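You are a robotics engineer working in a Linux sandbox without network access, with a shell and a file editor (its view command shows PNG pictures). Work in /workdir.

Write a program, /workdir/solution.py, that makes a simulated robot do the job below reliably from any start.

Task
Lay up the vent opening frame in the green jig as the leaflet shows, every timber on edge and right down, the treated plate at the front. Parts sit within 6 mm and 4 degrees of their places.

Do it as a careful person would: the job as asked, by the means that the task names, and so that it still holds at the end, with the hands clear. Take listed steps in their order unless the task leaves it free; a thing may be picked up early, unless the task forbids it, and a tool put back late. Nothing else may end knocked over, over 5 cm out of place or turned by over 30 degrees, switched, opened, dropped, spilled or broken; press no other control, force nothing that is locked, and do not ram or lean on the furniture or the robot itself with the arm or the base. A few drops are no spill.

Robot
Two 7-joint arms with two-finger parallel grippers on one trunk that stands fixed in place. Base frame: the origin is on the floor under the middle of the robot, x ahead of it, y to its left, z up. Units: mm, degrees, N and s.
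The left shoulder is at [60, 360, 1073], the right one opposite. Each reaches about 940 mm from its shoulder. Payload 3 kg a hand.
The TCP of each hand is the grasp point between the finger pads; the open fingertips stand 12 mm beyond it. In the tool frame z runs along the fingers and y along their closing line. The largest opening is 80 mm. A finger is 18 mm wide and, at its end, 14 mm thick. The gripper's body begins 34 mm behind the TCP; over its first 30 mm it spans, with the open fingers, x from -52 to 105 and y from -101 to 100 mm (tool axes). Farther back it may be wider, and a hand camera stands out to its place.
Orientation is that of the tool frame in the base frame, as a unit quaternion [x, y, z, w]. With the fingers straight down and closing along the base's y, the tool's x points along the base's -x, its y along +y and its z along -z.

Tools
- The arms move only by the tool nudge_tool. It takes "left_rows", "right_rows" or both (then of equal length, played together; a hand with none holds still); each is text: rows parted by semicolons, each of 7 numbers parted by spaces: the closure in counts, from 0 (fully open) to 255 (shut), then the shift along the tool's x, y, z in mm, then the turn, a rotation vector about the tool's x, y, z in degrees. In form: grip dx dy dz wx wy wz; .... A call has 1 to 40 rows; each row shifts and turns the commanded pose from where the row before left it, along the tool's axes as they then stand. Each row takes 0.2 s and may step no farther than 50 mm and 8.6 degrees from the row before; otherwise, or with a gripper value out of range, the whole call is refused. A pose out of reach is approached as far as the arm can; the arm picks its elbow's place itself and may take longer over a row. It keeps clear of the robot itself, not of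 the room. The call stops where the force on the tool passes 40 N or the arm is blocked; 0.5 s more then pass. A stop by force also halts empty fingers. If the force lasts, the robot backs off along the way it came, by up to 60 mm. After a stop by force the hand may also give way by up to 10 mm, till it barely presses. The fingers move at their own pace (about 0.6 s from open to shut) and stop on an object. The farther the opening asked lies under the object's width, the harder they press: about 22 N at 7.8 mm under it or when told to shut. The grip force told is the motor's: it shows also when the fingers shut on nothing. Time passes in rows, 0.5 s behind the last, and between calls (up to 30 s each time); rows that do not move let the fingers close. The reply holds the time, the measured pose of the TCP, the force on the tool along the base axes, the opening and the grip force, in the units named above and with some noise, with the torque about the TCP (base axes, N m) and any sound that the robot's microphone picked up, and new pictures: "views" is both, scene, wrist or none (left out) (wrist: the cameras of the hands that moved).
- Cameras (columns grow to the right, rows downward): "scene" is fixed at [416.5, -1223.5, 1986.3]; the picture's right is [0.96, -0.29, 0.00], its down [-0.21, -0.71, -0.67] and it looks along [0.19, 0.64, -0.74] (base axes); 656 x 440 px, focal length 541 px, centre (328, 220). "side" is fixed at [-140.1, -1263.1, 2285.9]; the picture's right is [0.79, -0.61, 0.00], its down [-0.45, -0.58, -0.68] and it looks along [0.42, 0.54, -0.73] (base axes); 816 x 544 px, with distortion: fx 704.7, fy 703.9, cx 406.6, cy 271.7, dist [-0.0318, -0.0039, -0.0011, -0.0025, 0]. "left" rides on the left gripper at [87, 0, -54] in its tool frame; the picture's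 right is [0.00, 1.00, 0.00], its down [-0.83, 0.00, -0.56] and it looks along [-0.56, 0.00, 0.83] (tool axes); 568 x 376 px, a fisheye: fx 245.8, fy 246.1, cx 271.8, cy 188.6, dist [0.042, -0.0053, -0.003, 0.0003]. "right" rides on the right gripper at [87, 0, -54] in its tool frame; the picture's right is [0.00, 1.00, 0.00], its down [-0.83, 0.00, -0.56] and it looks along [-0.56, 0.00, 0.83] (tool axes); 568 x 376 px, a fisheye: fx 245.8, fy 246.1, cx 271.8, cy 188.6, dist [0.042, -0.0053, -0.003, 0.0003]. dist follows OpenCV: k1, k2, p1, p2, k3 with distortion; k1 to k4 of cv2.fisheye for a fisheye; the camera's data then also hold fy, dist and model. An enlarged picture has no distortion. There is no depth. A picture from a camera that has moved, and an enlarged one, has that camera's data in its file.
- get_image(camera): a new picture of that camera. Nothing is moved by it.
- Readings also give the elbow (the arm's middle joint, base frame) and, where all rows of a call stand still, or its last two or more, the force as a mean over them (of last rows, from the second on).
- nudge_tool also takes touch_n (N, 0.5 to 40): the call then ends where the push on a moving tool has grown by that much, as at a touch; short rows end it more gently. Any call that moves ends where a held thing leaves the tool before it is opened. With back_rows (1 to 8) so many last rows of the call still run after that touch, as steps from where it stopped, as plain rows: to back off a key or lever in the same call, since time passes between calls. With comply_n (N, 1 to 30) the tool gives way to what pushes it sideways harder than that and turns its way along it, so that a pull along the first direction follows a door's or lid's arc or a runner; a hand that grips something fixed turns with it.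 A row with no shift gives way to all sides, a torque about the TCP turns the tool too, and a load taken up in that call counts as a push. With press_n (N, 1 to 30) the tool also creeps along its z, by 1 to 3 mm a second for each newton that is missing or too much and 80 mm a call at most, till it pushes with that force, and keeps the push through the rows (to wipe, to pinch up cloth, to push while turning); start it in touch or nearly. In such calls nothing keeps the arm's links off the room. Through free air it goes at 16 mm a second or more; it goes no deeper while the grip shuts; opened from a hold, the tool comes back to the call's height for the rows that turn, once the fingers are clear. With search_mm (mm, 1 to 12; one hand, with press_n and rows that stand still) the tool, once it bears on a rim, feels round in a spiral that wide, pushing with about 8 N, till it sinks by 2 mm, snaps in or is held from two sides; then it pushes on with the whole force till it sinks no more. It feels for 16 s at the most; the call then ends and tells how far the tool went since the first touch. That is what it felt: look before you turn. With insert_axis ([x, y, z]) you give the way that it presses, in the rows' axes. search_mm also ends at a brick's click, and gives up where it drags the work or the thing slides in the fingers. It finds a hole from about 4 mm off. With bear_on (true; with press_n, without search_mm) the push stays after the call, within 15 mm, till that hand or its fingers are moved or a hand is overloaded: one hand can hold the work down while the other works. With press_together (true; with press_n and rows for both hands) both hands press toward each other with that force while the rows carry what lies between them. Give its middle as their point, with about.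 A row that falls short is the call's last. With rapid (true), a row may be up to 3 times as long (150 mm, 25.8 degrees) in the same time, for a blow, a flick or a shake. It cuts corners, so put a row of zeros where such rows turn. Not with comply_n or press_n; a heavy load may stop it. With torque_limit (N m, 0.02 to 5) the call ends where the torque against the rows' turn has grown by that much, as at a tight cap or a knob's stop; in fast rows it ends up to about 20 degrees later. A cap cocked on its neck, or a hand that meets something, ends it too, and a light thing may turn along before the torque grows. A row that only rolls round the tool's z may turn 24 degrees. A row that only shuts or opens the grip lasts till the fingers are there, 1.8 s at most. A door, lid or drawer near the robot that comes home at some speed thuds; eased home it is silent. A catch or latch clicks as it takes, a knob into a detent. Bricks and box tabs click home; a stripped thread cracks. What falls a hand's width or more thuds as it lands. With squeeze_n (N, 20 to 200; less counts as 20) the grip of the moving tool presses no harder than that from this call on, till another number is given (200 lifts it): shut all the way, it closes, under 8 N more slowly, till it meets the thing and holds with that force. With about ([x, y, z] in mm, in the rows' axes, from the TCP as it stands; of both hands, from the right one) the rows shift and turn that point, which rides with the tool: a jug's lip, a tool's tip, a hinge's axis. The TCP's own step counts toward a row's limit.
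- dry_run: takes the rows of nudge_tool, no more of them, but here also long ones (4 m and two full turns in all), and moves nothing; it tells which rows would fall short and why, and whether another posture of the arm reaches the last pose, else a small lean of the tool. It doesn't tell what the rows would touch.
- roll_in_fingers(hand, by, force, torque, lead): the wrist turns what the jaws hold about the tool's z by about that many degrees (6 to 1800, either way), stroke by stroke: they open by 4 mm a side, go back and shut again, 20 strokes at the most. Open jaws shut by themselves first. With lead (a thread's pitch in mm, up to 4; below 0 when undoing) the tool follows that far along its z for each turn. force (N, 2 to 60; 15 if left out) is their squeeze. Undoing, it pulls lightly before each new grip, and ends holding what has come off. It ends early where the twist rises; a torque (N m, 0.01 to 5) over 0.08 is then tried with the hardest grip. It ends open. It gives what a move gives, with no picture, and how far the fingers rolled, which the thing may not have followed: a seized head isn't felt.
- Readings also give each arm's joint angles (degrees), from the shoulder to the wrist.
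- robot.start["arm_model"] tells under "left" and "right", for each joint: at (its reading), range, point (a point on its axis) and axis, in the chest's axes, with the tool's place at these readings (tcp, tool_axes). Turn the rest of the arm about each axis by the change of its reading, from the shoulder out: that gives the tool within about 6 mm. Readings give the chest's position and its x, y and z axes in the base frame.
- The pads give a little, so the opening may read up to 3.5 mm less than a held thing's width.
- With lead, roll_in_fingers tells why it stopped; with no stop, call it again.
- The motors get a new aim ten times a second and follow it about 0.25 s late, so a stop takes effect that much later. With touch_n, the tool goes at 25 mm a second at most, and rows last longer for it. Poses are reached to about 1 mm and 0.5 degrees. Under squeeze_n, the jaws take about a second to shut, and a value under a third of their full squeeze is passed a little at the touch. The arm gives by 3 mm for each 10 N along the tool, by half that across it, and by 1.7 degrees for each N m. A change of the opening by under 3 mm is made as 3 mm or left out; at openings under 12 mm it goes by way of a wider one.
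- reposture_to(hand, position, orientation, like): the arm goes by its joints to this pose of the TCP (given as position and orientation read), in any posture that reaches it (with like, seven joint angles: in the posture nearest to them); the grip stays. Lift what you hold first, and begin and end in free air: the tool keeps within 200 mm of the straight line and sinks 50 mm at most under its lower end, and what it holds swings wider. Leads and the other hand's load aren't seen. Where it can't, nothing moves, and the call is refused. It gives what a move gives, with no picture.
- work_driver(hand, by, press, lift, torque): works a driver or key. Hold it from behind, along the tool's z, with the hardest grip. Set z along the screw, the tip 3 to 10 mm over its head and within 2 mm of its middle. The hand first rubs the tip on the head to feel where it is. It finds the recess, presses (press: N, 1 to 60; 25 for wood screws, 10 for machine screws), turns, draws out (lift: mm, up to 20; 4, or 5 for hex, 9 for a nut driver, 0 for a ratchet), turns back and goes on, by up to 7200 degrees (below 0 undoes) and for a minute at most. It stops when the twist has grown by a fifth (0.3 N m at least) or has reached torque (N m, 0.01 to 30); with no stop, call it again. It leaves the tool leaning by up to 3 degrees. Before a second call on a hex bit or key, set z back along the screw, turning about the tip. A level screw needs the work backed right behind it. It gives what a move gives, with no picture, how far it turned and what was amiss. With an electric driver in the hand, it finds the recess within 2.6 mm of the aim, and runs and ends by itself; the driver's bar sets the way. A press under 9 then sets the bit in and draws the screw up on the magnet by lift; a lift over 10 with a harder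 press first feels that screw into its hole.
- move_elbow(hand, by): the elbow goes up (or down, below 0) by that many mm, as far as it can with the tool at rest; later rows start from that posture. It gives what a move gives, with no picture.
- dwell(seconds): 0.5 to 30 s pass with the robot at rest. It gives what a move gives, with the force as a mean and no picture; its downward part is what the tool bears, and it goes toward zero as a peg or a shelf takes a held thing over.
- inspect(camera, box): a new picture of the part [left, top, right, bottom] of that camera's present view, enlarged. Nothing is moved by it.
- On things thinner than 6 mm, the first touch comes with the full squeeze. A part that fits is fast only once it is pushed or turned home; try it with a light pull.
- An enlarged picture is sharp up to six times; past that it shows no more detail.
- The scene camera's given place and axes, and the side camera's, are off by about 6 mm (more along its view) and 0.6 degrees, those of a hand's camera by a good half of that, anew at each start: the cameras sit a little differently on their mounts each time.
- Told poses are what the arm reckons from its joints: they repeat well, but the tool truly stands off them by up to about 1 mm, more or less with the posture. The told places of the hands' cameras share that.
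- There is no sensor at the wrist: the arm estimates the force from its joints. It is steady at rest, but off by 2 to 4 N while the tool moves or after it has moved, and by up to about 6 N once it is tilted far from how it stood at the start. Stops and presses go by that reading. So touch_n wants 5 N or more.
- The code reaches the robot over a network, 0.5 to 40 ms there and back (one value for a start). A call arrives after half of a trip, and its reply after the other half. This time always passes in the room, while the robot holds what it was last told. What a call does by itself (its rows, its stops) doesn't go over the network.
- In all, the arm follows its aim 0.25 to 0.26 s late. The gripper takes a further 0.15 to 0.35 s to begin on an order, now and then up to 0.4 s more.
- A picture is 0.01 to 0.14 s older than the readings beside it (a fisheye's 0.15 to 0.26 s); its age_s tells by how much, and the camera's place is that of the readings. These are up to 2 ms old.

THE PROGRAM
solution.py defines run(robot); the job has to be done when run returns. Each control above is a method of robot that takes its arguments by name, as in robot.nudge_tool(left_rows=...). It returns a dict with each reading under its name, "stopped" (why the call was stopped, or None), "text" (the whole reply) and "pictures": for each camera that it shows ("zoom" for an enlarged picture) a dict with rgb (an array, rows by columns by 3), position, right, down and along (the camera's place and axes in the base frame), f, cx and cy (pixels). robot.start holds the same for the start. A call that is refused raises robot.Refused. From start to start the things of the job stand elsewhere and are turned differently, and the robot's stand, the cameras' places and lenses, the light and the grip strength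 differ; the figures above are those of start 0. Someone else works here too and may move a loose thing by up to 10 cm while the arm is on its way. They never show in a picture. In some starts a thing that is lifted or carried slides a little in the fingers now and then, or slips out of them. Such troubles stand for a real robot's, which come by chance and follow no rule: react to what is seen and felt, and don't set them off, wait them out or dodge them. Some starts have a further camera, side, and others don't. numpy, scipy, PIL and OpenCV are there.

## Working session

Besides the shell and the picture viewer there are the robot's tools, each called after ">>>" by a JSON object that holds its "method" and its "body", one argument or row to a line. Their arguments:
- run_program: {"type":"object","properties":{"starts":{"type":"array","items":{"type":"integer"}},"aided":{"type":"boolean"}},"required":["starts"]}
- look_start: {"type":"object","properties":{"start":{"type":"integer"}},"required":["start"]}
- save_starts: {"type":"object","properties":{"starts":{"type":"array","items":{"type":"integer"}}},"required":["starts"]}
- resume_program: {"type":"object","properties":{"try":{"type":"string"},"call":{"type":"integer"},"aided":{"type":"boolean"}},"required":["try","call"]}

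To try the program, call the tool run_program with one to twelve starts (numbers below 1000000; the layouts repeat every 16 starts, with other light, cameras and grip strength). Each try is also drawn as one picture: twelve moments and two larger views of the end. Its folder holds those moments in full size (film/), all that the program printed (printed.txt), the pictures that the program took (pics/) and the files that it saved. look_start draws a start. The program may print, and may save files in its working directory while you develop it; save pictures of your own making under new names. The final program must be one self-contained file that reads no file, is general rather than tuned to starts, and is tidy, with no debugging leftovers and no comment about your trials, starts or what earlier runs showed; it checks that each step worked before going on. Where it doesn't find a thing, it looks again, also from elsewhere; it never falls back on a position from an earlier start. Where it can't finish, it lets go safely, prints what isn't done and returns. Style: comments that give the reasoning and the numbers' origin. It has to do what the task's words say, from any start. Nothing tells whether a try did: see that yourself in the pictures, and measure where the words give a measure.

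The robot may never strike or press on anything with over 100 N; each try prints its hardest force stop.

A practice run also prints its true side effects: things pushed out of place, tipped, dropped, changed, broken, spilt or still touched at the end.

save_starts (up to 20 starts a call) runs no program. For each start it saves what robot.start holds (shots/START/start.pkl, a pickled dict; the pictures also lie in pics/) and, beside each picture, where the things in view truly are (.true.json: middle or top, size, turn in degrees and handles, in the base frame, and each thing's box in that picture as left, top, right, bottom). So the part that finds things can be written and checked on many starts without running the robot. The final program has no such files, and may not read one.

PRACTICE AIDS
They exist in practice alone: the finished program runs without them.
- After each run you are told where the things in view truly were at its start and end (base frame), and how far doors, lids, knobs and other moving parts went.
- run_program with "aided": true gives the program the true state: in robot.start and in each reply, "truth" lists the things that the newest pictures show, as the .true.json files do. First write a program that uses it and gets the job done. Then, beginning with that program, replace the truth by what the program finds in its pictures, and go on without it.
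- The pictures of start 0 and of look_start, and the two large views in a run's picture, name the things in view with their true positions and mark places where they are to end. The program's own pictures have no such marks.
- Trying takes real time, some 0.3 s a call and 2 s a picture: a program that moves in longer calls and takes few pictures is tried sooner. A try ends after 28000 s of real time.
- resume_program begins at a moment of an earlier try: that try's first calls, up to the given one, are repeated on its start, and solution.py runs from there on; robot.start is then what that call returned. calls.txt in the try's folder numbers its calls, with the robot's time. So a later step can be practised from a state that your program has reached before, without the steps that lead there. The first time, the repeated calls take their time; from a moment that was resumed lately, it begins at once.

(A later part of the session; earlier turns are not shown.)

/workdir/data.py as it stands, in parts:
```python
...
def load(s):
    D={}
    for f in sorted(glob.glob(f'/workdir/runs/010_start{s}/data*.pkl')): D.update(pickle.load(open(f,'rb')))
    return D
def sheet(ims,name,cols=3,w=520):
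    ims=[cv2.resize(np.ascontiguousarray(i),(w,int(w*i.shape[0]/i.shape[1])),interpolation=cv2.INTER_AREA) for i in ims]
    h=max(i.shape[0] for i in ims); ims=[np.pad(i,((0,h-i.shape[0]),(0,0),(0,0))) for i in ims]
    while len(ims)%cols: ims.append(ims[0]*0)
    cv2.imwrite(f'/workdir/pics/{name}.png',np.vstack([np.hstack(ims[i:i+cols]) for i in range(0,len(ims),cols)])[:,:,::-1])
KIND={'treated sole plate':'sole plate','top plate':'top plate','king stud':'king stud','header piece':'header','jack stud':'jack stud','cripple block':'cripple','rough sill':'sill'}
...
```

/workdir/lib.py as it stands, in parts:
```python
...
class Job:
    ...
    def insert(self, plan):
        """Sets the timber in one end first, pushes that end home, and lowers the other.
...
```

```bash
cd /workdir; cat src/g_job.py; cat t_plan.py; cat data.py
```

```text
# ---------------------------------------------------------------- the job

class Job:
    def __init__(self, robot):
        self.arms = [Arm(robot, "right"), Arm(robot, "left")]
        self.timbers = []       # those whose place is known, apart from one in a hand
        self.area = None        # corners of the part of the bench on which timbers stood
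        self.parked = set()

    # ------------------------------------------------------------ moving about

    def height(self):
        """A height at which the empty hand clears everything, even with a lean."""
        return max([HIGH] + [t.heights()[1] for t in self.timbers]) + 55

    def park(self, arm):
        """Takes the arm up and out to its side, where the other one never comes."""
        if arm not in self.parked:
            rest = arm.frame.inv() @ Pose(PARKING[arm.name], DOWN)
            arm.travel(rest, min(max(self.height(), arm.pose.p[2] + 40), rest.p[2]))
            self.parked.add(arm)

    def use(self, arm):
        self.park(next(other for other in self.arms if other is not arm))
        self.parked.discard(arm)
        return arm

    def nearest(self, place):
        return self.use(min(self.arms, key=lambda arm: np.linalg.norm(arm.shoulder - place)))

    def others(self, timber):
        return [t for t in self.timbers if t is not timber]

    # ------------------------------------------------------------ getting to know the bench

    def find_jig(self, arm):
        """The jig's frame within some mm, from views down onto the bench."""
        for x, y in ((560, -150), (560, 0), (560, -350), (680, -150)):
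            R = DOWN @ turn(Y, 10)
            arm.travel(Pose(np.array([x, y, 1250]) - R @ MOUNT.p, R), 0)
            frame = spot_jig(arm.picture(), heights=range(740, 901, 20))
            if frame:
                return frame
        raise Stuck("the jig wasn't found")

    def calibrate(self, arm):
        """Fixes the jig's frame for this arm, and the error of its camera's mount.

        Views with the hand turned both ways tell the two apart; a touch gives the height.
        """
        views = []
        for x, y, z, twist, lean in ((-130, 60, 330, 0, 10), (-130, 150, 210, 0, 0),
                                     (-110, 90, 210, 90, 0), (-40, 170, 320, 90, 10),
                                     (30, 130, 300, 180, 5), (20, 150, 230, 180, 10)):
            R = turn(Z, -arm.side * twist) @ DOWN @ turn(Y, lean)
            arm.travel(Pose((x, arm.side * y, z) - R @ MOUNT.p, R), self.height())
            views.append(arm.picture())
        arm.frame, arm.error, _ = calibrate(views, arm.frame, False)
        above = Pose((16, arm.side * 110, RIM + TIP + 25), turn(Z, -arm.side * 90) @ DOWN)
        arm.opening = 0.0
        arm.travel(above, self.height())
        if not arm.feel(above.shifted(-50 * Z), force=7, step=2):
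            raise Stuck("the jig's vent block wasn't felt where it was seen")
        arm.frame = arm.frame.shifted(Z * (arm.pose.p[2] - RIM - TIP))
        arm.frame, arm.error, miss = calibrate(views, arm.frame, True)
        arm.opening = 80.0
        arm.move(above.shifted(100 * Z))
        if miss > 1.0:          # a good fit misses by 0.3 pixels
            raise Stuck("the jig's edges weren't made out")

    def missing(self):
        kinds = [slot.kind for slot in SLOTS]
        for timber in self.timbers:
            kinds.remove(timber.kind)
        return kinds

    def survey(self, arm):
        """Finds the timbers that stand on this arm's side of the jig."""
        views = []
        for x, y in ((-100, 390), (70, 420), (70, 580), (-100, 560)):
            patch = Box(Pose((x + 30, arm.side * (y + 20), HIGH)), (260, 170, 0))
            views.append(arm.look(np.array([x, arm.side * y, 390]), patch.corners(), self.height()))
        region = Box.spanning(-400, 400, arm.side * 270, arm.side * 720, BENCH - 5, 140)
        self.timbers += search(self.missing(), views, region, self.timbers, False)

    def rescan(self, place):
        """Looks round a place, to check the timbers known there and find those that are missing."""
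        arm = self.nearest(place)
        arm.opening = 80.0
        region = Box(Pose((*place[:2], 100)), (380, 380, 125))
        patch = Box(Pose((*place[:2], HIGH)), (170, 170, 0)).corners()
        views = [arm.look(np.array([place[0] + x, place[1] + y, 400]), patch, 260)
                 for x, y in ((-110, -90), (50, -80), (-20, 0), (50, 80), (-110, 90))]
        doubted = [t for t in self.timbers if self.recheck(t, views) is False]
        self.timbers = [t for t in self.timbers if t not in doubted]
        if self.missing():
            self.timbers += search(self.missing(), views, region, self.timbers, True, doubted)
        # One that was only covered by another is still where it was.
        for timber in doubted:
            if (timber.kind in self.missing() and gaps([timber], FIXED + self.timbers).min() > -5
                    and self.recheck(timber, views) is not False):
                self.timbers.append(timber)

    def recheck(self, timber, views):
        """Whether the views show the timber about where it was; None if they show too little."""
        blockers = JIG + self.others(timber)
        top = timber.corners()[np.argsort(timber.corners()[:, 2])[4:]]
        if (sum(view.shows(top, blockers) for view in views) > 1).sum() < 4:
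            return None
        fitted, clarity = self.fit(timber, views)
        if clarity > CLEAR:
            timber.pose = fitted.pose
        return bool(clarity > CLEAR)

    def fit(self, timber, views):
        """The timber fitted to the views; one that rests on a face is kept level."""
        axis = abs(timber.pose.R[2]).argmax()
        free = [(axis + 1) % 3, (axis + 2) % 3, axis + 3] if timber.level() else range(6)
        return refine(timber, views, JIG + self.others(timber), (9, 6, 4, 2.5), free, 32)

    def find_missing(self, place=None):
        """Looks at the place, then all over the bench, till all twelve timbers are known."""
        if place is not None:
            self.rescan(place)
        places = [np.array([x, y, 0.0]) for x in (-100, 120) for y in range(-600, 601, 240)]
        for other in sorted(places, key=lambda p: np.linalg.norm(p - (0 if place is None else place))):
            if self.missing():
                self.rescan(other)
        if self.missing():
            raise Stuck("not found: " + ", ".join(self.missing()))

    # ------------------------------------------------------------ one timber

    def pick(self, plan):
        """Looks at the timber closely, grips it and carries it to above its goal."""
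        arm, timber, grasp = self.use(plan.arm), plan.timber, plan.grasp
        arm.opening = grasp.opening
        top = timber.heights()[1]
        ends = timber.pose.apply(np.outer((-1, 1), X * timber.half[0]) + Z * HIGH / 2)
        end = min(ends, key=lambda point: np.linalg.norm(point - arm.shoulder))
        eyes = [[*end[:2], top + 150]]
        if not timber.level():
            eyes += [timber.pose.p + (0, 0, 230) + side * 70 * unit(np.cross(Z, timber.pose.R[:, 0]))
                     for side in (-1, 1)]
        views = [arm.look(np.array(eye), [end, timber.pose.p], self.height()) for eye in eyes]
        timber.pose = self.fit(timber, views)[0].pose

        def back(by):
            pose = timber.pose @ grasp.tool
            return pose.shifted(by * (timber.pose.R[:, 2] if timber.tilt() < 45 else -pose.R[:, 2]))

        arm.travel(back(70), self.height())
        views.append(arm.picture())
        fitted, clarity = self.fit(timber, views)
        if clarity < CLEAR or not same_place(timber, fitted, 8):
            self.timbers.remove(timber)
            raise Mishap("a timber isn't where it was", timber.pose.p)
        timber.pose = fitted.pose
        arm.move(back(HIGH / 2 - grasp.tool.p[2] + TIP + 10))
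        self.timbers.remove(timber)
        if arm.feel(back(0), force=12):
            raise Mishap("the fingers met something", timber.pose.p)
        arm.take(timber)
        way = route(arm, plan.goal, self.timbers)
        if way is None:
            raise Mishap("there is no way to carry a timber", timber.pose.p)
        arm.move(arm.holding(way[0]), step=20)
        arm.check_hold()
        arm.move(*map(arm.holding, way), step=22, spin=6)

    def set_down(self, plan):
        arm = plan.arm
        arm.check_hold()
        arm.move(arm.holding(plan.goal.shifted(16 * Z)), step=20)
        arm.feel(arm.holding(plan.goal.shifted(-3 * Z)), force=10, step=3)
        timber = arm.let_go(plan.grasp.opening)
        self.timbers.append(timber.at(Pose([*timber.pose.p[:2], plan.goal.p[2]], plan.goal.R)))
        arm.move(arm.pose.shifted(60 * Z), step=15)

    def insert(self, plan):
        """Sets the timber in one end first, pushes that end home, and lowers the other.

        That finds the slot from 2.5 mm off lengthwise; sideways the chamfers guide it by 3 mm.
        """
        arm, slot = plan.arm, plan.slot
        opening = min(THICK + 10 + 3 * plan.roll, 80)
        sideways = np.cross(Z, slot.toward)
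        snug = 0.0 if slot.tilt else 2.0     # a cripple stays pushed against the sole plate
        shift = np.zeros(3)

        def at(*place):
            return arm.holding(slot.posed(plan.flip, plan.roll, *place).shifted(shift))

        for miss in (0, 2, -2, 0):
            shift = shift @ slot.toward * slot.toward + miss * sideways
            arm.check_hold()
            arm.move(at(slot.entry + DIP + 4, -4, -slot.aside, slot.tilt), step=15)
            deep = slot.entry - DIP
            stopped = arm.feel(at(deep, -4, -slot.aside, slot.tilt), at(deep, 2.5, -slot.aside, slot.tilt),
                               at(deep, 2.5, -slot.aside, 0), at(deep - 5, snug, -slot.aside, 0),
                               at(deep - 8, snug, 0.5, 0), force=25, step=3, spin=0.6)
            swing = arm.check_hold()
            if abs(swing) > 2.5 and slot.tilt:
                # It has caught at one end, so it belongs nearer to the other, now lower one.
                shift -= 2 * slot.toward * np.sign(arm.carried().pose.R[:, 0] @ slot.toward
                                                   * arm.carried().pose.R[2, 0])
            elif not stopped:
                height = release_height(at(0, snug, 0.5), self.timbers, opening)
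                if arm.feel(at(height or -1.5, snug, 0.5), force=18):
                    arm.check_hold()
                if arm.carried().pose.p[2] - HIGH / 2 < height + 6 + plan.roll / 3:
                    arm.feel(arm.pose.shifted(1.5 * slot.beside), force=18)
                    break
            arm.move(arm.pose.shifted(Z * (slot.entry + DIP + 4 - arm.carried().heights()[0])), step=10)
        else:
            raise Stuck(f"the {slot.kind} doesn't go into its place")
        timber = arm.let_go(opening)
        self.timbers.append(timber.at(slot.posed(plan.flip, 0, 0)))
        arm.move(arm.pose.shifted(60 * Z), step=15)
        self.examine(arm, self.timbers[-1])

    def examine(self, arm, timber):
        """Measures from both sides how a timber has come to rest in its slot."""
        middle, across = timber.pose.p * (1, 1, 0), timber.pose.R[:, 1]
        top = timber.corners()[1::2]
        height = HIGH + max(170, 1.1 * timber.half[0])
        views = [arm.look(middle + side * 60 * across + height * Z, top, self.height()) for side in (-1, 1)]
        blockers = JIG + self.others(timber)
        fitted, clarity = refine(timber, views, blockers, (5, 4, 2.5), (0, 1, 2, 4, 5), 32)
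        if clarity < CLEAR or not any(slot.holds(fitted) for slot in SLOTS):
            self.timbers.remove(timber)
            raise Mishap("a timber doesn't sit as it should", timber.pose.p)
        timber.pose = Pose([*fitted.pose.p[:2], HIGH / 2], turn(Z, fitted.pose.heading()))

    # ------------------------------------------------------------ the order of work

    def loose(self):
        return [t for t in self.timbers if not any(slot.holds(t) for slot in SLOTS)]

    def open_slots(self):
        return [slot for slot in SLOTS if not any(map(slot.holds, self.timbers))]

    def advance(self, slot):
        """Makes one move toward filling the slot."""
        self.timbers = [upright(t) for t in self.timbers]
        candidates = [t for t in self.loose() if t.kind == slot.kind]
        options = {(arm, t): grasps(arm, t, self.others(t)) for arm in self.arms for t in candidates}

        def cheapest(plans):
            return min(filter(None, plans), default=None, key=lambda plan: plan.cost + 0.02 * np.linalg.norm(
                plan.goal.p - plan.timber.pose.p))

        plan = cheapest(into_slot(arm, t, found, slot, self.others(t)) for (arm, t), found in options.items())
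        if plan:
            self.pick(plan)
            self.insert(plan)
            return
        helper = min(self.arms, key=lambda arm: np.linalg.norm(arm.shoulder - slot.box.pose.p))
        plan = cheapest(onto_bench(arm, t, found, self.others(t), self.area, helper)
                        for (arm, t), found in options.items())
        if not plan:
            raise Stuck(f"no {slot.kind} can be gripped")
        self.pick(plan)
        self.set_down(plan)

    def withdraw(self):
        """After a mishap: frees the hand at work and takes it up."""
        for arm in self.arms:
            if arm not in self.parked:
                if arm.held:
                    arm.feel(arm.pose.shifted(-Z * (arm.carried().heights()[0] - BENCH + 3)), force=10)
                    arm.held = None
                if arm.opening < THICK:
                    arm.grip(THICK + 10)
                arm.move(arm.pose.shifted(Z * max(200 - arm.pose.p[2], 20)), step=15)

    def work(self):
        right, left = self.arms
        frame = self.find_jig(self.use(right))
        for arm in self.arms:
            arm.frame = frame
        for arm in self.arms:
            self.calibrate(self.use(arm))
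            self.survey(arm)
            left.frame = left.frame if arm is left else right.frame
        self.find_missing()
        middles = np.array([t.pose.p[:2] for t in self.timbers])
        self.area = middles.min(0) + (20, 0), middles.max(0)
        for _ in range(45):     # fourteen moves do it when nothing goes wrong
            if not self.open_slots():
                return
            try:
                self.advance(self.open_slots()[0])
            except Mishap as mishap:
                self.withdraw()
                self.find_missing(mishap.place)


def run(robot):
    job = Job(robot)
    try:
        job.work()
    except (Stuck, Mishap, robot.Refused) as trouble:
        print("Stopped:", trouble)
        job.withdraw()
    for arm in job.arms:
        job.park(arm)
    if job.open_slots():
        print("Not in place:", ", ".join(slot.kind for slot in job.open_slots()))
# kinematic dry run of the planner on the saved layouts
from lib import *; from data import *; import time,sys,json,glob,pickle
np.set_printoptions(suppress=True,linewidth=200,precision=0)
class R: pass
for s in map(int,sys.argv[1:]):
    t0=time.time(); r=R(); r.start=pickle.load(open(f'shots/{s}/start.pkl','rb')); job=Job(r); T={}
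    for f in glob.glob(f'shots/{s}/pics/*.true.json'):
        L=json.load(open(f)); L=L if isinstance(L,list) else L['things']
        for x in L:
            if x['name'] in KIND: T[str(x['centre'])]=x
    job.timbers=[Box.timber(KIND[x['name']],Pose([x['centre'][0]-710,x['centre'][1]+150,26.5],turn(Z,x['yaw']))) for x in T.values()]
    for a in job.arms: a.frame=Pose(J0)
    m=np.array([t.pose.p[:2] for t in job.timbers]); job.area=m.min(0)+(20,0),m.max(0); out=[]
    def pick(p):
        a=p.arm; job.timbers.remove(p.timber); a.told=a.frame@p.timber.pose@p.grasp.tool; a.held=p.timber.at(p.grasp.tool.inv())
        w=route(a,p.goal,job.timbers); g=p.grasp.tool; M=g.R if g.R[1,1]>0 else turn(Z,180)@g.R
        out.append(f"{a.name[0]}{p.timber.kind[:2]}{'' if p.slot else '>'} d{44.5-g.p[2]:.0f}"+(f" L{turn_of(DOWN@M)[1]:.0f}" if abs(M[0,2])>.01 else '')+(f" u{g.p[0]:.0f}" if g.p[0] else '')+(f" o{p.grasp.opening:.0f}" if p.grasp.opening<52 else '')+(f" r{p.roll}" if p.roll else '')+(f" t{a.twist(a.pose.R):.0f}" if abs(a.twist(a.pose.R))>60 else '')+(f" h{w[1].p[2]-44.5:.0f}" if w else ' NOROUTE'))
    job.pick=pick
    job.insert=lambda p: job.timbers.append(p.timber.at(p.slot.box.pose))
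    job.set_down=lambda p: job.timbers.append(p.timber.at(p.goal))
    try:
        for i in range(22):
            if not job.open_slots(): break
            job.advance(job.open_slots()[0])
    except Stuck as e: out.append('STUCK '+str(e))
    print(s,len(T),round(time.time()-t0),'|'.join(out),flush=True)
import pickle,glob,numpy as np,cv2
def load(s):
    D={}
    for f in sorted(glob.glob(f'/workdir/runs/010_start{s}/data*.pkl')): D.update(pickle.load(open(f,'rb')))
    return D
def sheet(ims,name,cols=3,w=520):
    ims=[cv2.resize(np.ascontiguousarray(i),(w,int(w*i.shape[0]/i.shape[1])),interpolation=cv2.INTER_AREA) for i in ims]
    h=max(i.shape[0] for i in ims); ims=[np.pad(i,((0,h-i.shape[0]),(0,0),(0,0))) for i in ims]
    while len(ims)%cols: ims.append(ims[0]*0)
    cv2.imwrite(f'/workdir/pics/{name}.png',np.vstack([np.hstack(ims[i:i+cols]) for i in range(0,len(ims),cols)])[:,:,::-1])
KIND={'treated sole plate':'sole plate','top plate':'top plate','king stud':'king stud','header piece':'header','jack stud':'jack stud','cripple block':'cripple','rough sill':'sill'}
def pinhole(c,f=230,n=640):
    from vis0 import proj
    R=np.array([c['right'],c['down'],c['along']]); u,v=np.meshgrid(np.arange(n),np.arange(480))
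    P=np.stack([(u-n/2)/f,(v-260)/f,u*0+1.],-1)@R*100+c['position']; uv=proj(c,P).astype('f')
    o={k:c[k] for k in('position','right','down','along')}; o.update(f=f,cx=n/2,cy=260,rgb=cv2.remap(c['rgb'],uv[...,0],uv[...,1],cv2.INTER_CUBIC))
    return o,(cv2.remap(np.ones(c['rgb'].shape[:2],'f'),uv[...,0],uv[...,1],1)>.99)&(o['rgb'].max(-1)>3)
def view(D,k,cal):
    import lib
    d=D[k]; p,R,e=cal[d['hand']]; c=d['pic']; m=None
    if 'model' in c: c,m=pinhole(c)
    v=lib.View(c,d['tool'][0],d['width'],lib.Pose(p,R),e); v.rgb=c['rgb']
    if m is not None: v.free&=cv2.erode(m.astype(np.uint8),np.ones((7,7)))
    return v
def cals(s):
    C=pickle.load(open('/workdir/tmp/cal.pkl','rb')); return {h:C[s,h] for h in('left','right')}
def draw(v,boxes,col=(255,0,0),im=None):
    import lib
    im=v.rgb.copy() if im is None else im
    for b in boxes:
        q=v.project(b.corners())
        for i in range(8):
            for k in(1,2,4):
                if i&k==0: cv2.line(im,tuple((q[i]*8).astype(int).clip(-1e6,1e6).astype(int).tolist()),tuple((q[i|k]*8).astype(int).clip(-1e6,1e6).astype(int).tolist()),col,1,cv2.LINE_AA,3)
    return im
J0=np.array([710,-150,818.])
```

View /workdir/start0/pics/000_side.png

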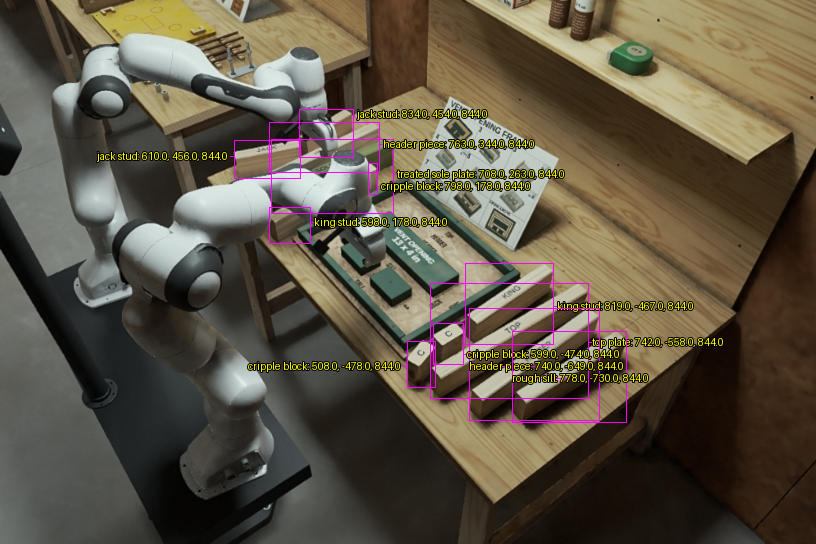

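View /workdir/start0/pics/000_scene.png

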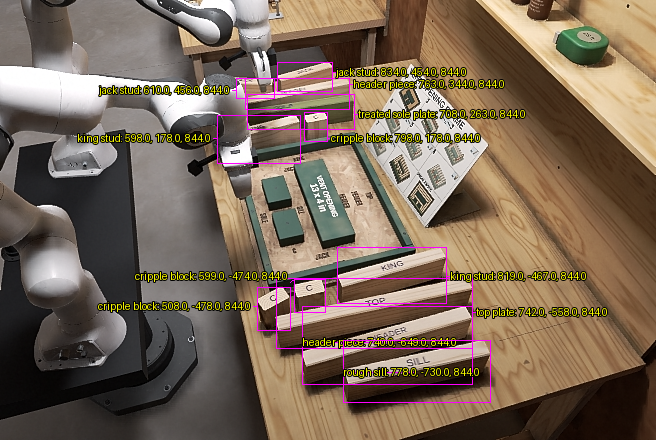

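```bash
cd /workdir; ls shots/0/pics; python - <<'E'
import cv2,numpy as np,glob
from data import *
ims=[]
for s in range(16):
    f=glob.glob(f'shots/{s}/pics/*scene.png')[0]; im=cv2.imread(f)[:,:,::-1]
    c=np.ascontiguousarray(im[20:290,270:560]); c=cv2.resize(c,None,fx=1.4,fy=1.4,interpolation=cv2.INTER_CUBIC); cv2.putText(c,str(s),(5,25),0,0.8,(255,0,0),2); ims.append(c)
sheet(ims,'leaf',4,400)
E
```

```text
000_left.json
000_left.png
000_left.true.json
000_right.json
000_right.png
000_right.true.json
000_scene.json
000_scene.png
000_scene.true.json
000_side.json
000_side.png
000_side.true.json
```

View /workdir/pics/leaf.png

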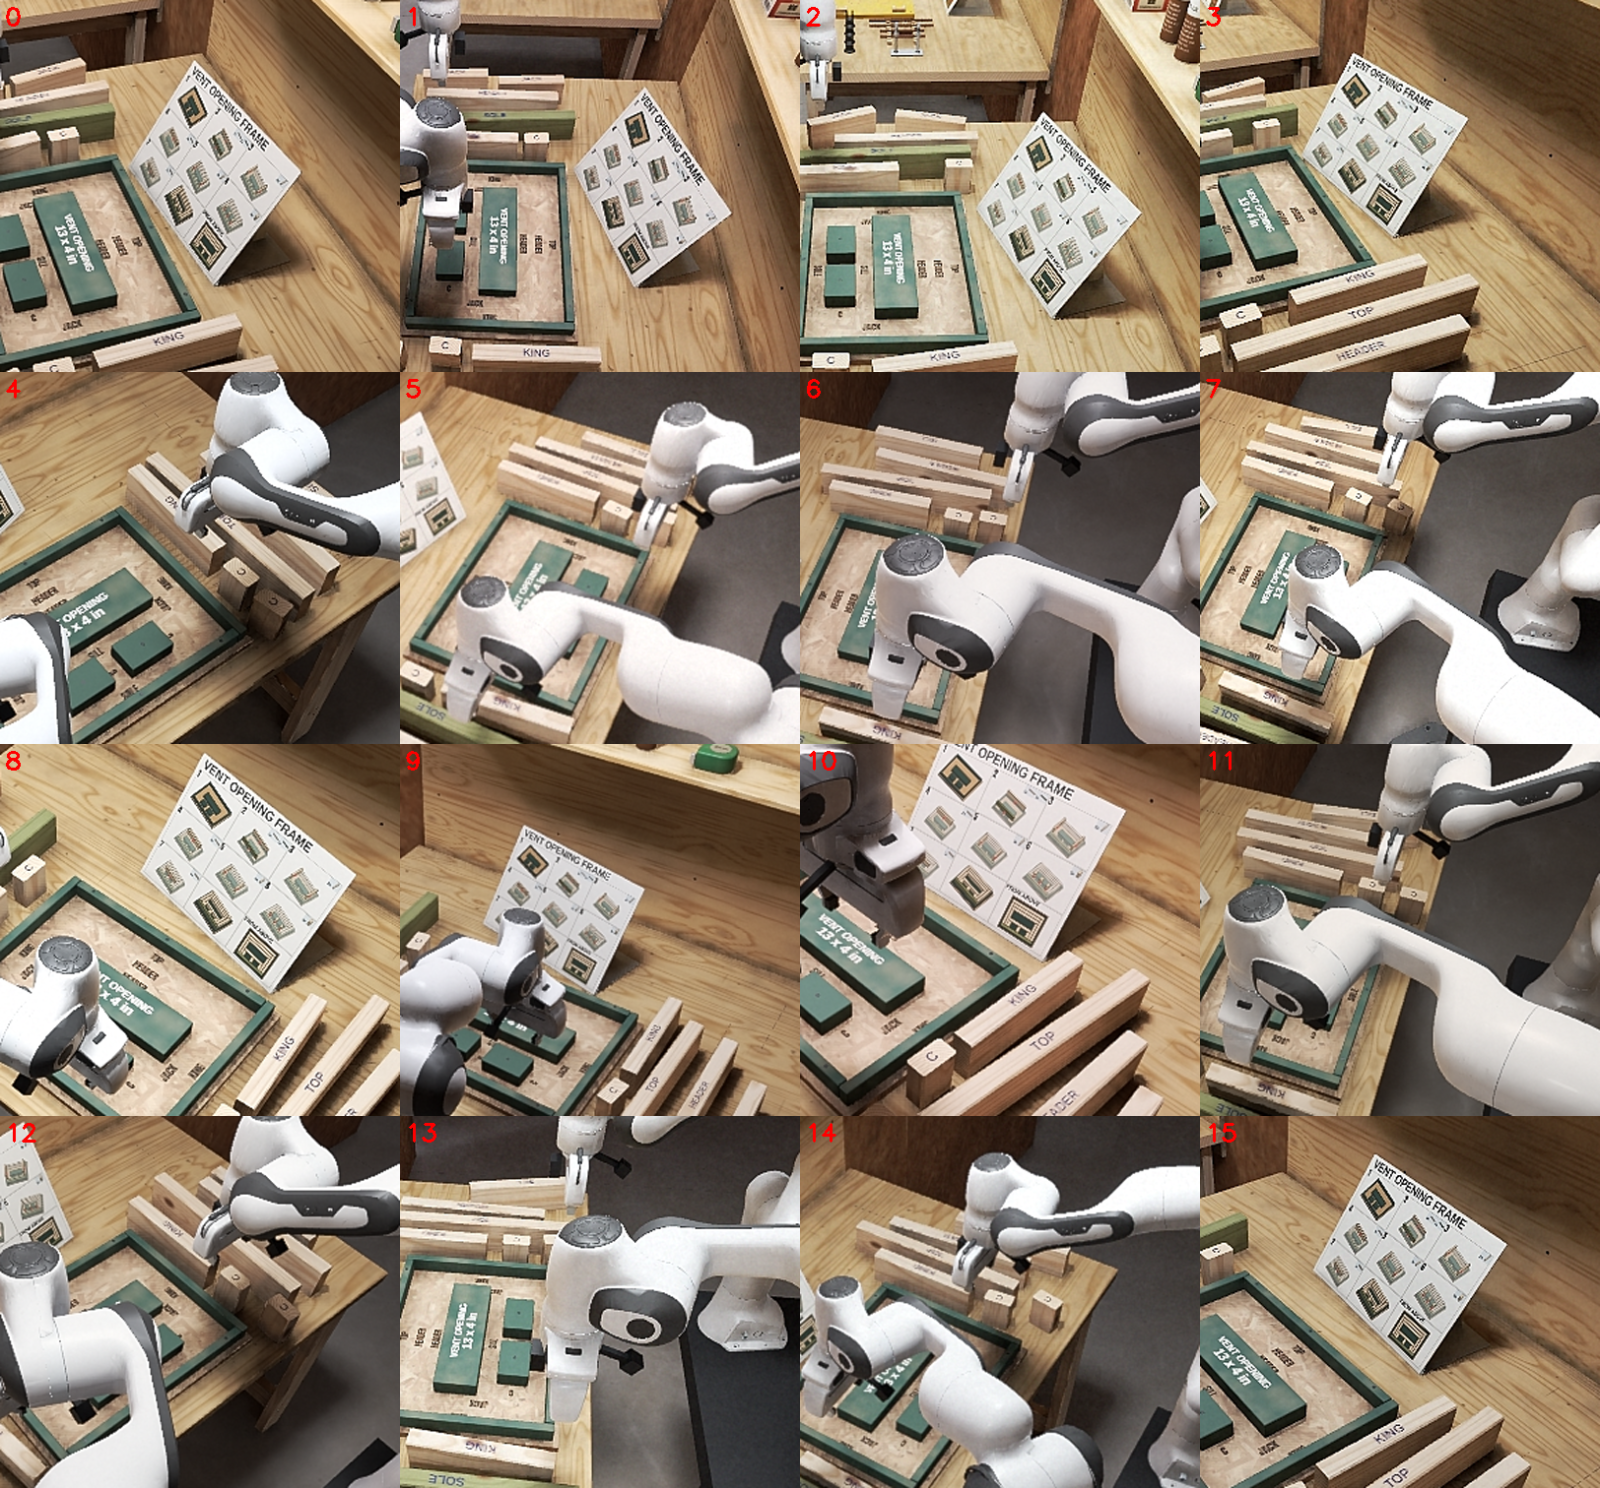

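```bash
cd /workdir; python - <<'E'
import json,numpy as np
from scipy.optimize import least_squares
np.set_printoptions(suppress=True,precision=0,linewidth=200)
# corners in sheet px: BL, BR, TR, TL
C={0:[(127,168),(215,287),(302,174),(194,61)],1:[(574,169),(636,287),(733,212),(642,88)],2:[(977,213),(1056,319),(1141,212),(1044,113)],3:[(1303,153),(1397,235),(1468,117),(1352,54)],8:[(139,886),(275,991),(346,862),(203,754)],15:[(1309,1273),(1426,1375),(1505,1245),(1374,1154)]}
k=400/406*1.4
for s,c in C.items():
    j=json.load(open(f'shots/{s}/pics/000_scene.json'))
    uv=(np.array(c)-[(s%4)*400,(s//4)*372])/k+[270,20]
    R=np.array([j['right'],j['down'],j['along']]); p=np.array(j['position'])
    def corners(x):
        X,Y,yaw,w,h,l=x; a=np.array([np.sin(yaw),-np.cos(yaw),0]); u=np.array([np.cos(yaw)*np.sin(l),np.sin(yaw)*np.sin(l),np.cos(l)]); o=np.array([X,Y,801])
        return np.array([o-a*w/2,o+a*w/2,o+a*w/2+u*h,o-a*w/2+u*h])
    def res(x):
        q=(corners(x)-p)@R.T; return (q[:,:2]/q[:,2:]*j['f']+[j['cx'],j['cy']]-uv).ravel()
    r=least_squares(res,[980,-30,0,350,330,.6]); print(s,(corners(r.x)-[710,-150,818]).round().tolist(),r.x[3:5],np.degrees(r.x[[2,5]]),abs(r.fun).max().round(1))
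E
```

```text
0 [[231.0, 265.0, -17.0], [279.0, -159.0, -17.0], [430.0, -142.0, 243.0], [382.0, 282.0, 243.0]] [426. 301.] [ 6. 30.] 0.3
1 [[227.0, 291.0, -17.0], [373.0, -105.0, -17.0], [512.0, -54.0, 242.0], [366.0, 342.0, 242.0]] [422. 298.] [20. 30.] 0.7
2 [[231.0, 222.0, -17.0], [354.0, -163.0, -17.0], [489.0, -119.0, 247.0], [366.0, 265.0, 247.0]] [404. 300.] [18. 28.] 0.8
3 [[250.0, 294.0, -17.0], [329.0, -119.0, -17.0], [469.0, -92.0, 241.0], [390.0, 321.0, 241.0]] [421. 295.] [11. 29.] 0.8
8 [[313.0, 158.0, -17.0], [262.0, -220.0, -17.0], [393.0, -238.0, 273.0], [445.0, 140.0, 273.0]] [382. 319.] [-8. 25.] 3.1
15 [[379.0, 215.0, -17.0], [344.0, -201.0, -17.0], [488.0, -214.0, 243.0], [524.0, 203.0, 243.0]] [418. 297.] [-5. 29.] 2.1
```

```bash
cd /workdir; python - <<'E'
import cv2,numpy as np,glob,json
from data import *
ims=[]
for s in (4,5,6,7,9,10,11,12,13,14):
    f=f'shots/{s}/pics/000_scene.png'; im=cv2.imread(f)[:,:,::-1].copy(); j=json.load(open(f[:-3]+'json'))
    R=np.array([j['right'],j['down'],j['along']]); p=np.array(j['position'])
    q=(np.array([1100,-100,930])-p)@R.T; u,v=(q[:2]/q[2]*j['f']+[j['cx'],j['cy']]).astype(int)
    im=np.pad(im,((200,200),(200,200),(0,0))); c=cv2.resize(np.ascontiguousarray(im[v+75:v+325,u+75:u+325]),(400,400),interpolation=cv2.INTER_CUBIC)
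    cv2.putText(c,str(s),(5,25),0,0.8,(255,0,0),2); ims.append(c); print(s,u-125,v-125)
sheet(ims,'leaf',4,400)
E
```

```text
4 109 -29
5 127 12
6 87 29
7 100 14
9 271 11
10 267 -55
11 95 20
12 128 -29
13 70 34
14 114 21
```

View /workdir/pics/leaf.png

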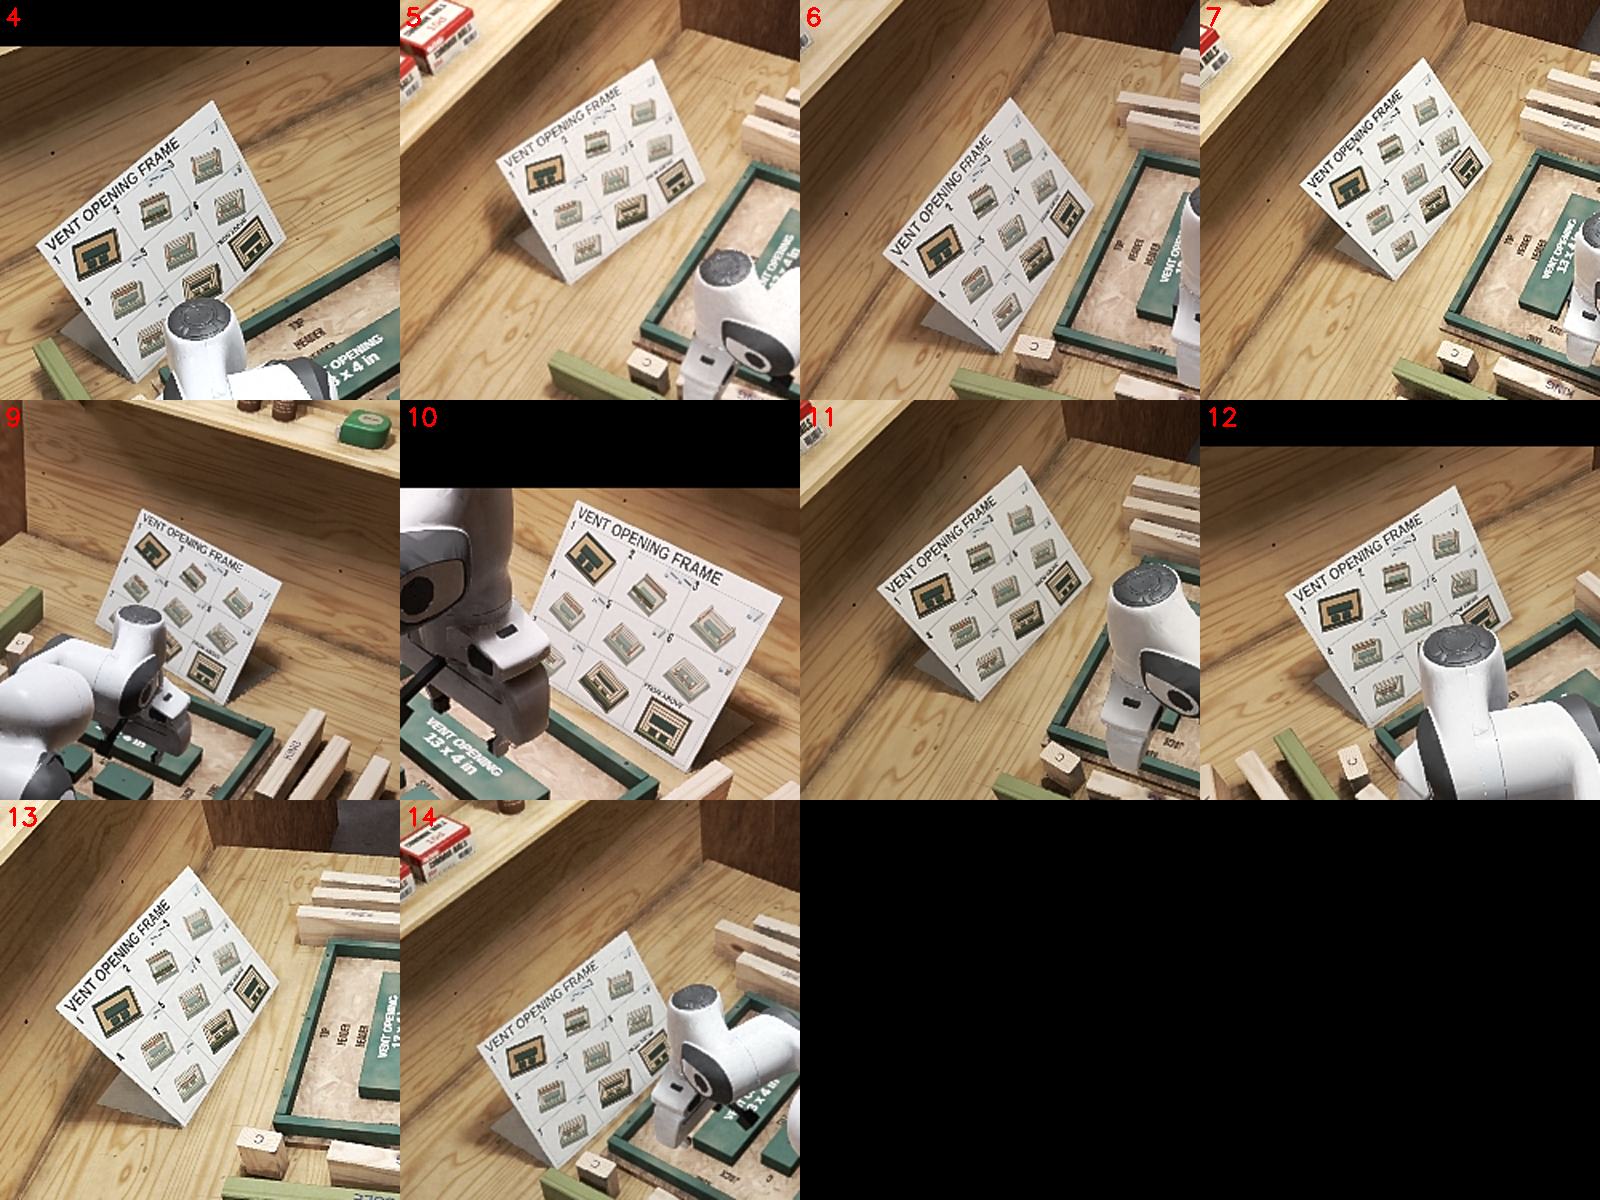

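```bash
cd /workdir; python - <<'E'
import json,numpy as np
from scipy.optimize import least_squares
np.set_printoptions(suppress=True,precision=0,linewidth=200)
N=(np.nan,np.nan)
O={4:(109,-29),5:(127,12),6:(87,29),7:(100,14),9:(271,11),10:(267,-55),11:(95,20),12:(128,-29),13:(70,34),14:(114,21)}
C={4:[(137,381),(287,240),(212,100),(36,245)],5:[(571,283),(706,180),(653,58),(496,160)],6:[(1001,352),(1094,209),(1009,97),(883,257)],7:[(1397,281),(1493,160),(1423,57),(1299,184)],9:[N,(228,703),(282,583),(141,508)],10:[N,(689,772),(783,597),(577,500)],11:[(982,703),(1093,575),(1020,465),(877,593)],12:[(1367,727),(1512,622),(1454,486),(1285,597)],13:[(186,1128),(280,979),(190,866),(56,1008)],14:[(559,1170),N,(627,930),(477,1048)]}
for i,(s,c) in enumerate(C.items()):
    j=json.load(open(f'shots/{s}/pics/000_scene.json'))
    uv=(np.array(c)-[(i%4)*400,(i//4)*400])/1.6+O[s]
    R=np.array([j['right'],j['down'],j['along']]); p=np.array(j['position'])
    def corners(x):
        X,Y,yaw=x; w,h,l=420,297,np.radians(30); a=np.array([np.sin(yaw),-np.cos(yaw),0]); u=np.array([np.cos(yaw)*np.sin(l),np.sin(yaw)*np.sin(l),np.cos(l)]); o=np.array([X,Y,801])
        return np.array([o-a*w/2,o+a*w/2,o+a*w/2+u*h,o-a*w/2+u*h])
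    def res(x):
        q=(corners(x)-p)@R.T; return np.nan_to_num((q[:,:2]/q[:,2:]*j['f']+[j['cx'],j['cy']]-uv).ravel())
    r=least_squares(res,[980,-30,0]); print(s,(corners(r.x)-[710,-150,818])[:,:2].round().tolist(),np.degrees(r.x[2]).round(),abs(r.fun).max().round(1))
E
cat > tmp/lay.py <<'E'
import json,glob,sys
sys.path.insert(0,'/workdir')
from data import KIND
for s in range(16):
    T={}
    for f in glob.glob(f'/workdir/shots/{s}/pics/*.true.json'):
        L=json.load(open(f)); L=L if isinstance(L,list) else L['things']
        for x in L:
            if x['name'] in KIND: T[str(x['centre'])]=x
    print(s,' '.join(f"{KIND[x['name']][:2]}({x['centre'][0]-710:.0f},{x['centre'][1]+150:.0f},{x['yaw']:.0f})" for x in sorted(T.values(),key=lambda x:-x['centre'][1])))
E
python tmp/lay.py
```

```text
4 [[208.0, 316.0], [327.0, -87.0], [470.0, -44.0], [351.0, 358.0]] 16.0 2.4
5 [[405.0, 186.0], [286.0, -217.0], [429.0, -259.0], [547.0, 144.0]] -16.0 1.4
6 [[293.0, 321.0], [262.0, -98.0], [410.0, -109.0], [441.0, 310.0]] -4.0 3.2
7 [[370.0, 184.0], [314.0, -233.0], [461.0, -252.0], [517.0, 164.0]] -8.0 1.9
9 [[333.0, 300.0], [239.0, -109.0], [384.0, -143.0], [477.0, 267.0]] -13.0 0.9
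10 [[282.0, 163.0], [286.0, -257.0], [435.0, -256.0], [430.0, 164.0]] 1.0 0.8
11 [[374.0, 225.0], [304.0, -189.0], [450.0, -214.0], [521.0, 201.0]] -10.0 1.1
12 [[252.0, 240.0], [316.0, -175.0], [463.0, -152.0], [399.0, 263.0]] 9.0 1.6
13 [[390.0, 251.0], [312.0, -162.0], [458.0, -189.0], [536.0, 223.0]] -11.0 2.0
14 [[253.0, 377.0], [234.0, -43.0], [382.0, -50.0], [401.0, 370.0]] -3.0 0.6
0 ja(-100,606,-19) ja(124,604,11) he(53,494,3) so(-2,413,-3) ki(-112,328,6) cr(88,328,1) ki(109,-317,2) cr(-111,-324,-1) cr(-202,-328,17) to(32,-408,-3) he(30,-499,1) si(68,-580,-4)
1 ja(-136,599,3) ja(106,578,3) he(-16,506,0) so(-5,409,4) ki(-78,324,0) cr(118,322,4) cr(-97,-326,-4) ki(107,-335,1) cr(-228,-336,-4) to(75,-422,1) he(-45,-496,1) si(65,-604,11)
2 ja(-111,599,23) ja(150,589,-14) he(72,481,1) so(4,406,2) cr(206,340,-1) ki(-99,327,3) cr(-225,-305,-8) ki(103,-329,9) cr(-118,-334,-2) to(70,-425,1) he(0,-502,1) si(25,-596,6)
3 ja(-145,604,6) ja(136,601,15) he(1,495,2) so(32,405,2) cr(156,335,1) ki(-93,319,3) ki(135,-314,3) cr(-110,-334,5) cr(-199,-383,3) to(97,-400,2) he(59,-478,0) si(-74,-604,11)
4 ja(-105,600,16) ja(150,558,2) he(-60,487,0) so(104,404,-2) ki(-102,343,0) cr(119,332,0) cr(-105,-326,2) cr(-197,-327,12) ki(110,-334,0) to(15,-394,1) he(-7,-491,-1) si(-14,-606,3)
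5 ja(-110,597,-4) ja(222,579,-4) he(-23,499,-1) so(58,412,-1) cr(133,344,-2) ki(-76,327,6) cr(-86,-316,-8) ki(119,-341,-1) cr(-193,-346,1) to(24,-411,-3) he(7,-476,0) si(-61,-547,-3)
6 ja(-144,558,-4) ja(80,550,2) he(26,487,0) so(80,403,2) ki(-108,337,-1) cr(207,314,4) cr(-114,-310,-1) cr(-205,-327,1) ki(111,-331,1) to(59,-402,3) he(-32,-488,-3) si(39,-592,-2)
7 ja(109,601,25) ja(-161,596,13) he(-12,472,3) so(-12,407,0) cr(126,339,1) ki(-106,330,-1) cr(-96,-325,-10) cr(-220,-328,-16) ki(128,-334,-1) to(41,-404,1) he(57,-489,0) si(5,-579,8)
8 ja(-95,606,4) ja(213,588,15) he(-33,501,2) so(46,410,0) ki(-89,341,1) cr(130,330,-1) cr(-91,-333,4) ki(109,-334,4) cr(-224,-371,-23) to(86,-416,0) he(41,-497,-3) si(-27,-608,-1)
9 ja(73,608,-27) ja(-146,596,-24) he(-20,493,2) so(68,420,3) cr(108,334,9) ki(-122,320,2) cr(-222,-320,-18) ki(125,-328,1) cr(-89,-329,-8) to(-26,-395,-1) he(1,-491,0) si(-55,-593,1)
10 ja(91,596,-21) ja(-164,576,-3) he(-19,485,-1) so(22,415,-1) ki(-79,338,-1) cr(135,337,-6) cr(-76,-314,-1) ki(127,-322,0) cr(-224,-339,3) to(75,-408,-4) he(-10,-500,0) si(-45,-592,7)
11 ja(134,604,9) ja(-102,558,-3) he(-58,485,0) so(-16,412,-2) ki(-75,340,0) cr(137,320,-13) cr(-117,-313,1) cr(-228,-316,0) ki(113,-320,-1) to(64,-402,2) he(111,-487,3) si(-26,-592,9)
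12 ja(209,590,-18) ja(-150,576,-13) he(79,484,0) so(41,414,-2) cr(140,337,-14) ki(-63,335,7) ki(108,-315,0) cr(-98,-319,-1) cr(-224,-338,-6) to(35,-415,-3) he(-12,-503,0) si(37,-561,1)
13 ja(-99,611,16) ja(169,583,20) he(23,484,-3) so(-6,415,0) ki(-59,337,-4) cr(203,322,-6) ki(139,-311,0) cr(-81,-311,0) cr(-187,-329,11) to(21,-389,0) he(53,-451,-2) si(-86,-591,13)
14 ja(168,594,-7) ja(-108,567,-2) he(-65,500,0) so(-11,400,1) ki(-110,339,-1) cr(163,339,5) ki(119,-322,1) cr(-95,-333,7) cr(-202,-393,-9) to(130,-397,1) he(103,-477,6) si(-4,-585,5)
15 ja(147,604,28) ja(-150,598,-18) he(-10,497,2) so(60,408,4) ki(-70,328,-1) cr(163,323,1) ki(116,-323,-1) cr(-101,-331,-9) cr(-230,-347,-2) to(64,-401,2) he(58,-495,2) si(58,-579,-8)
```

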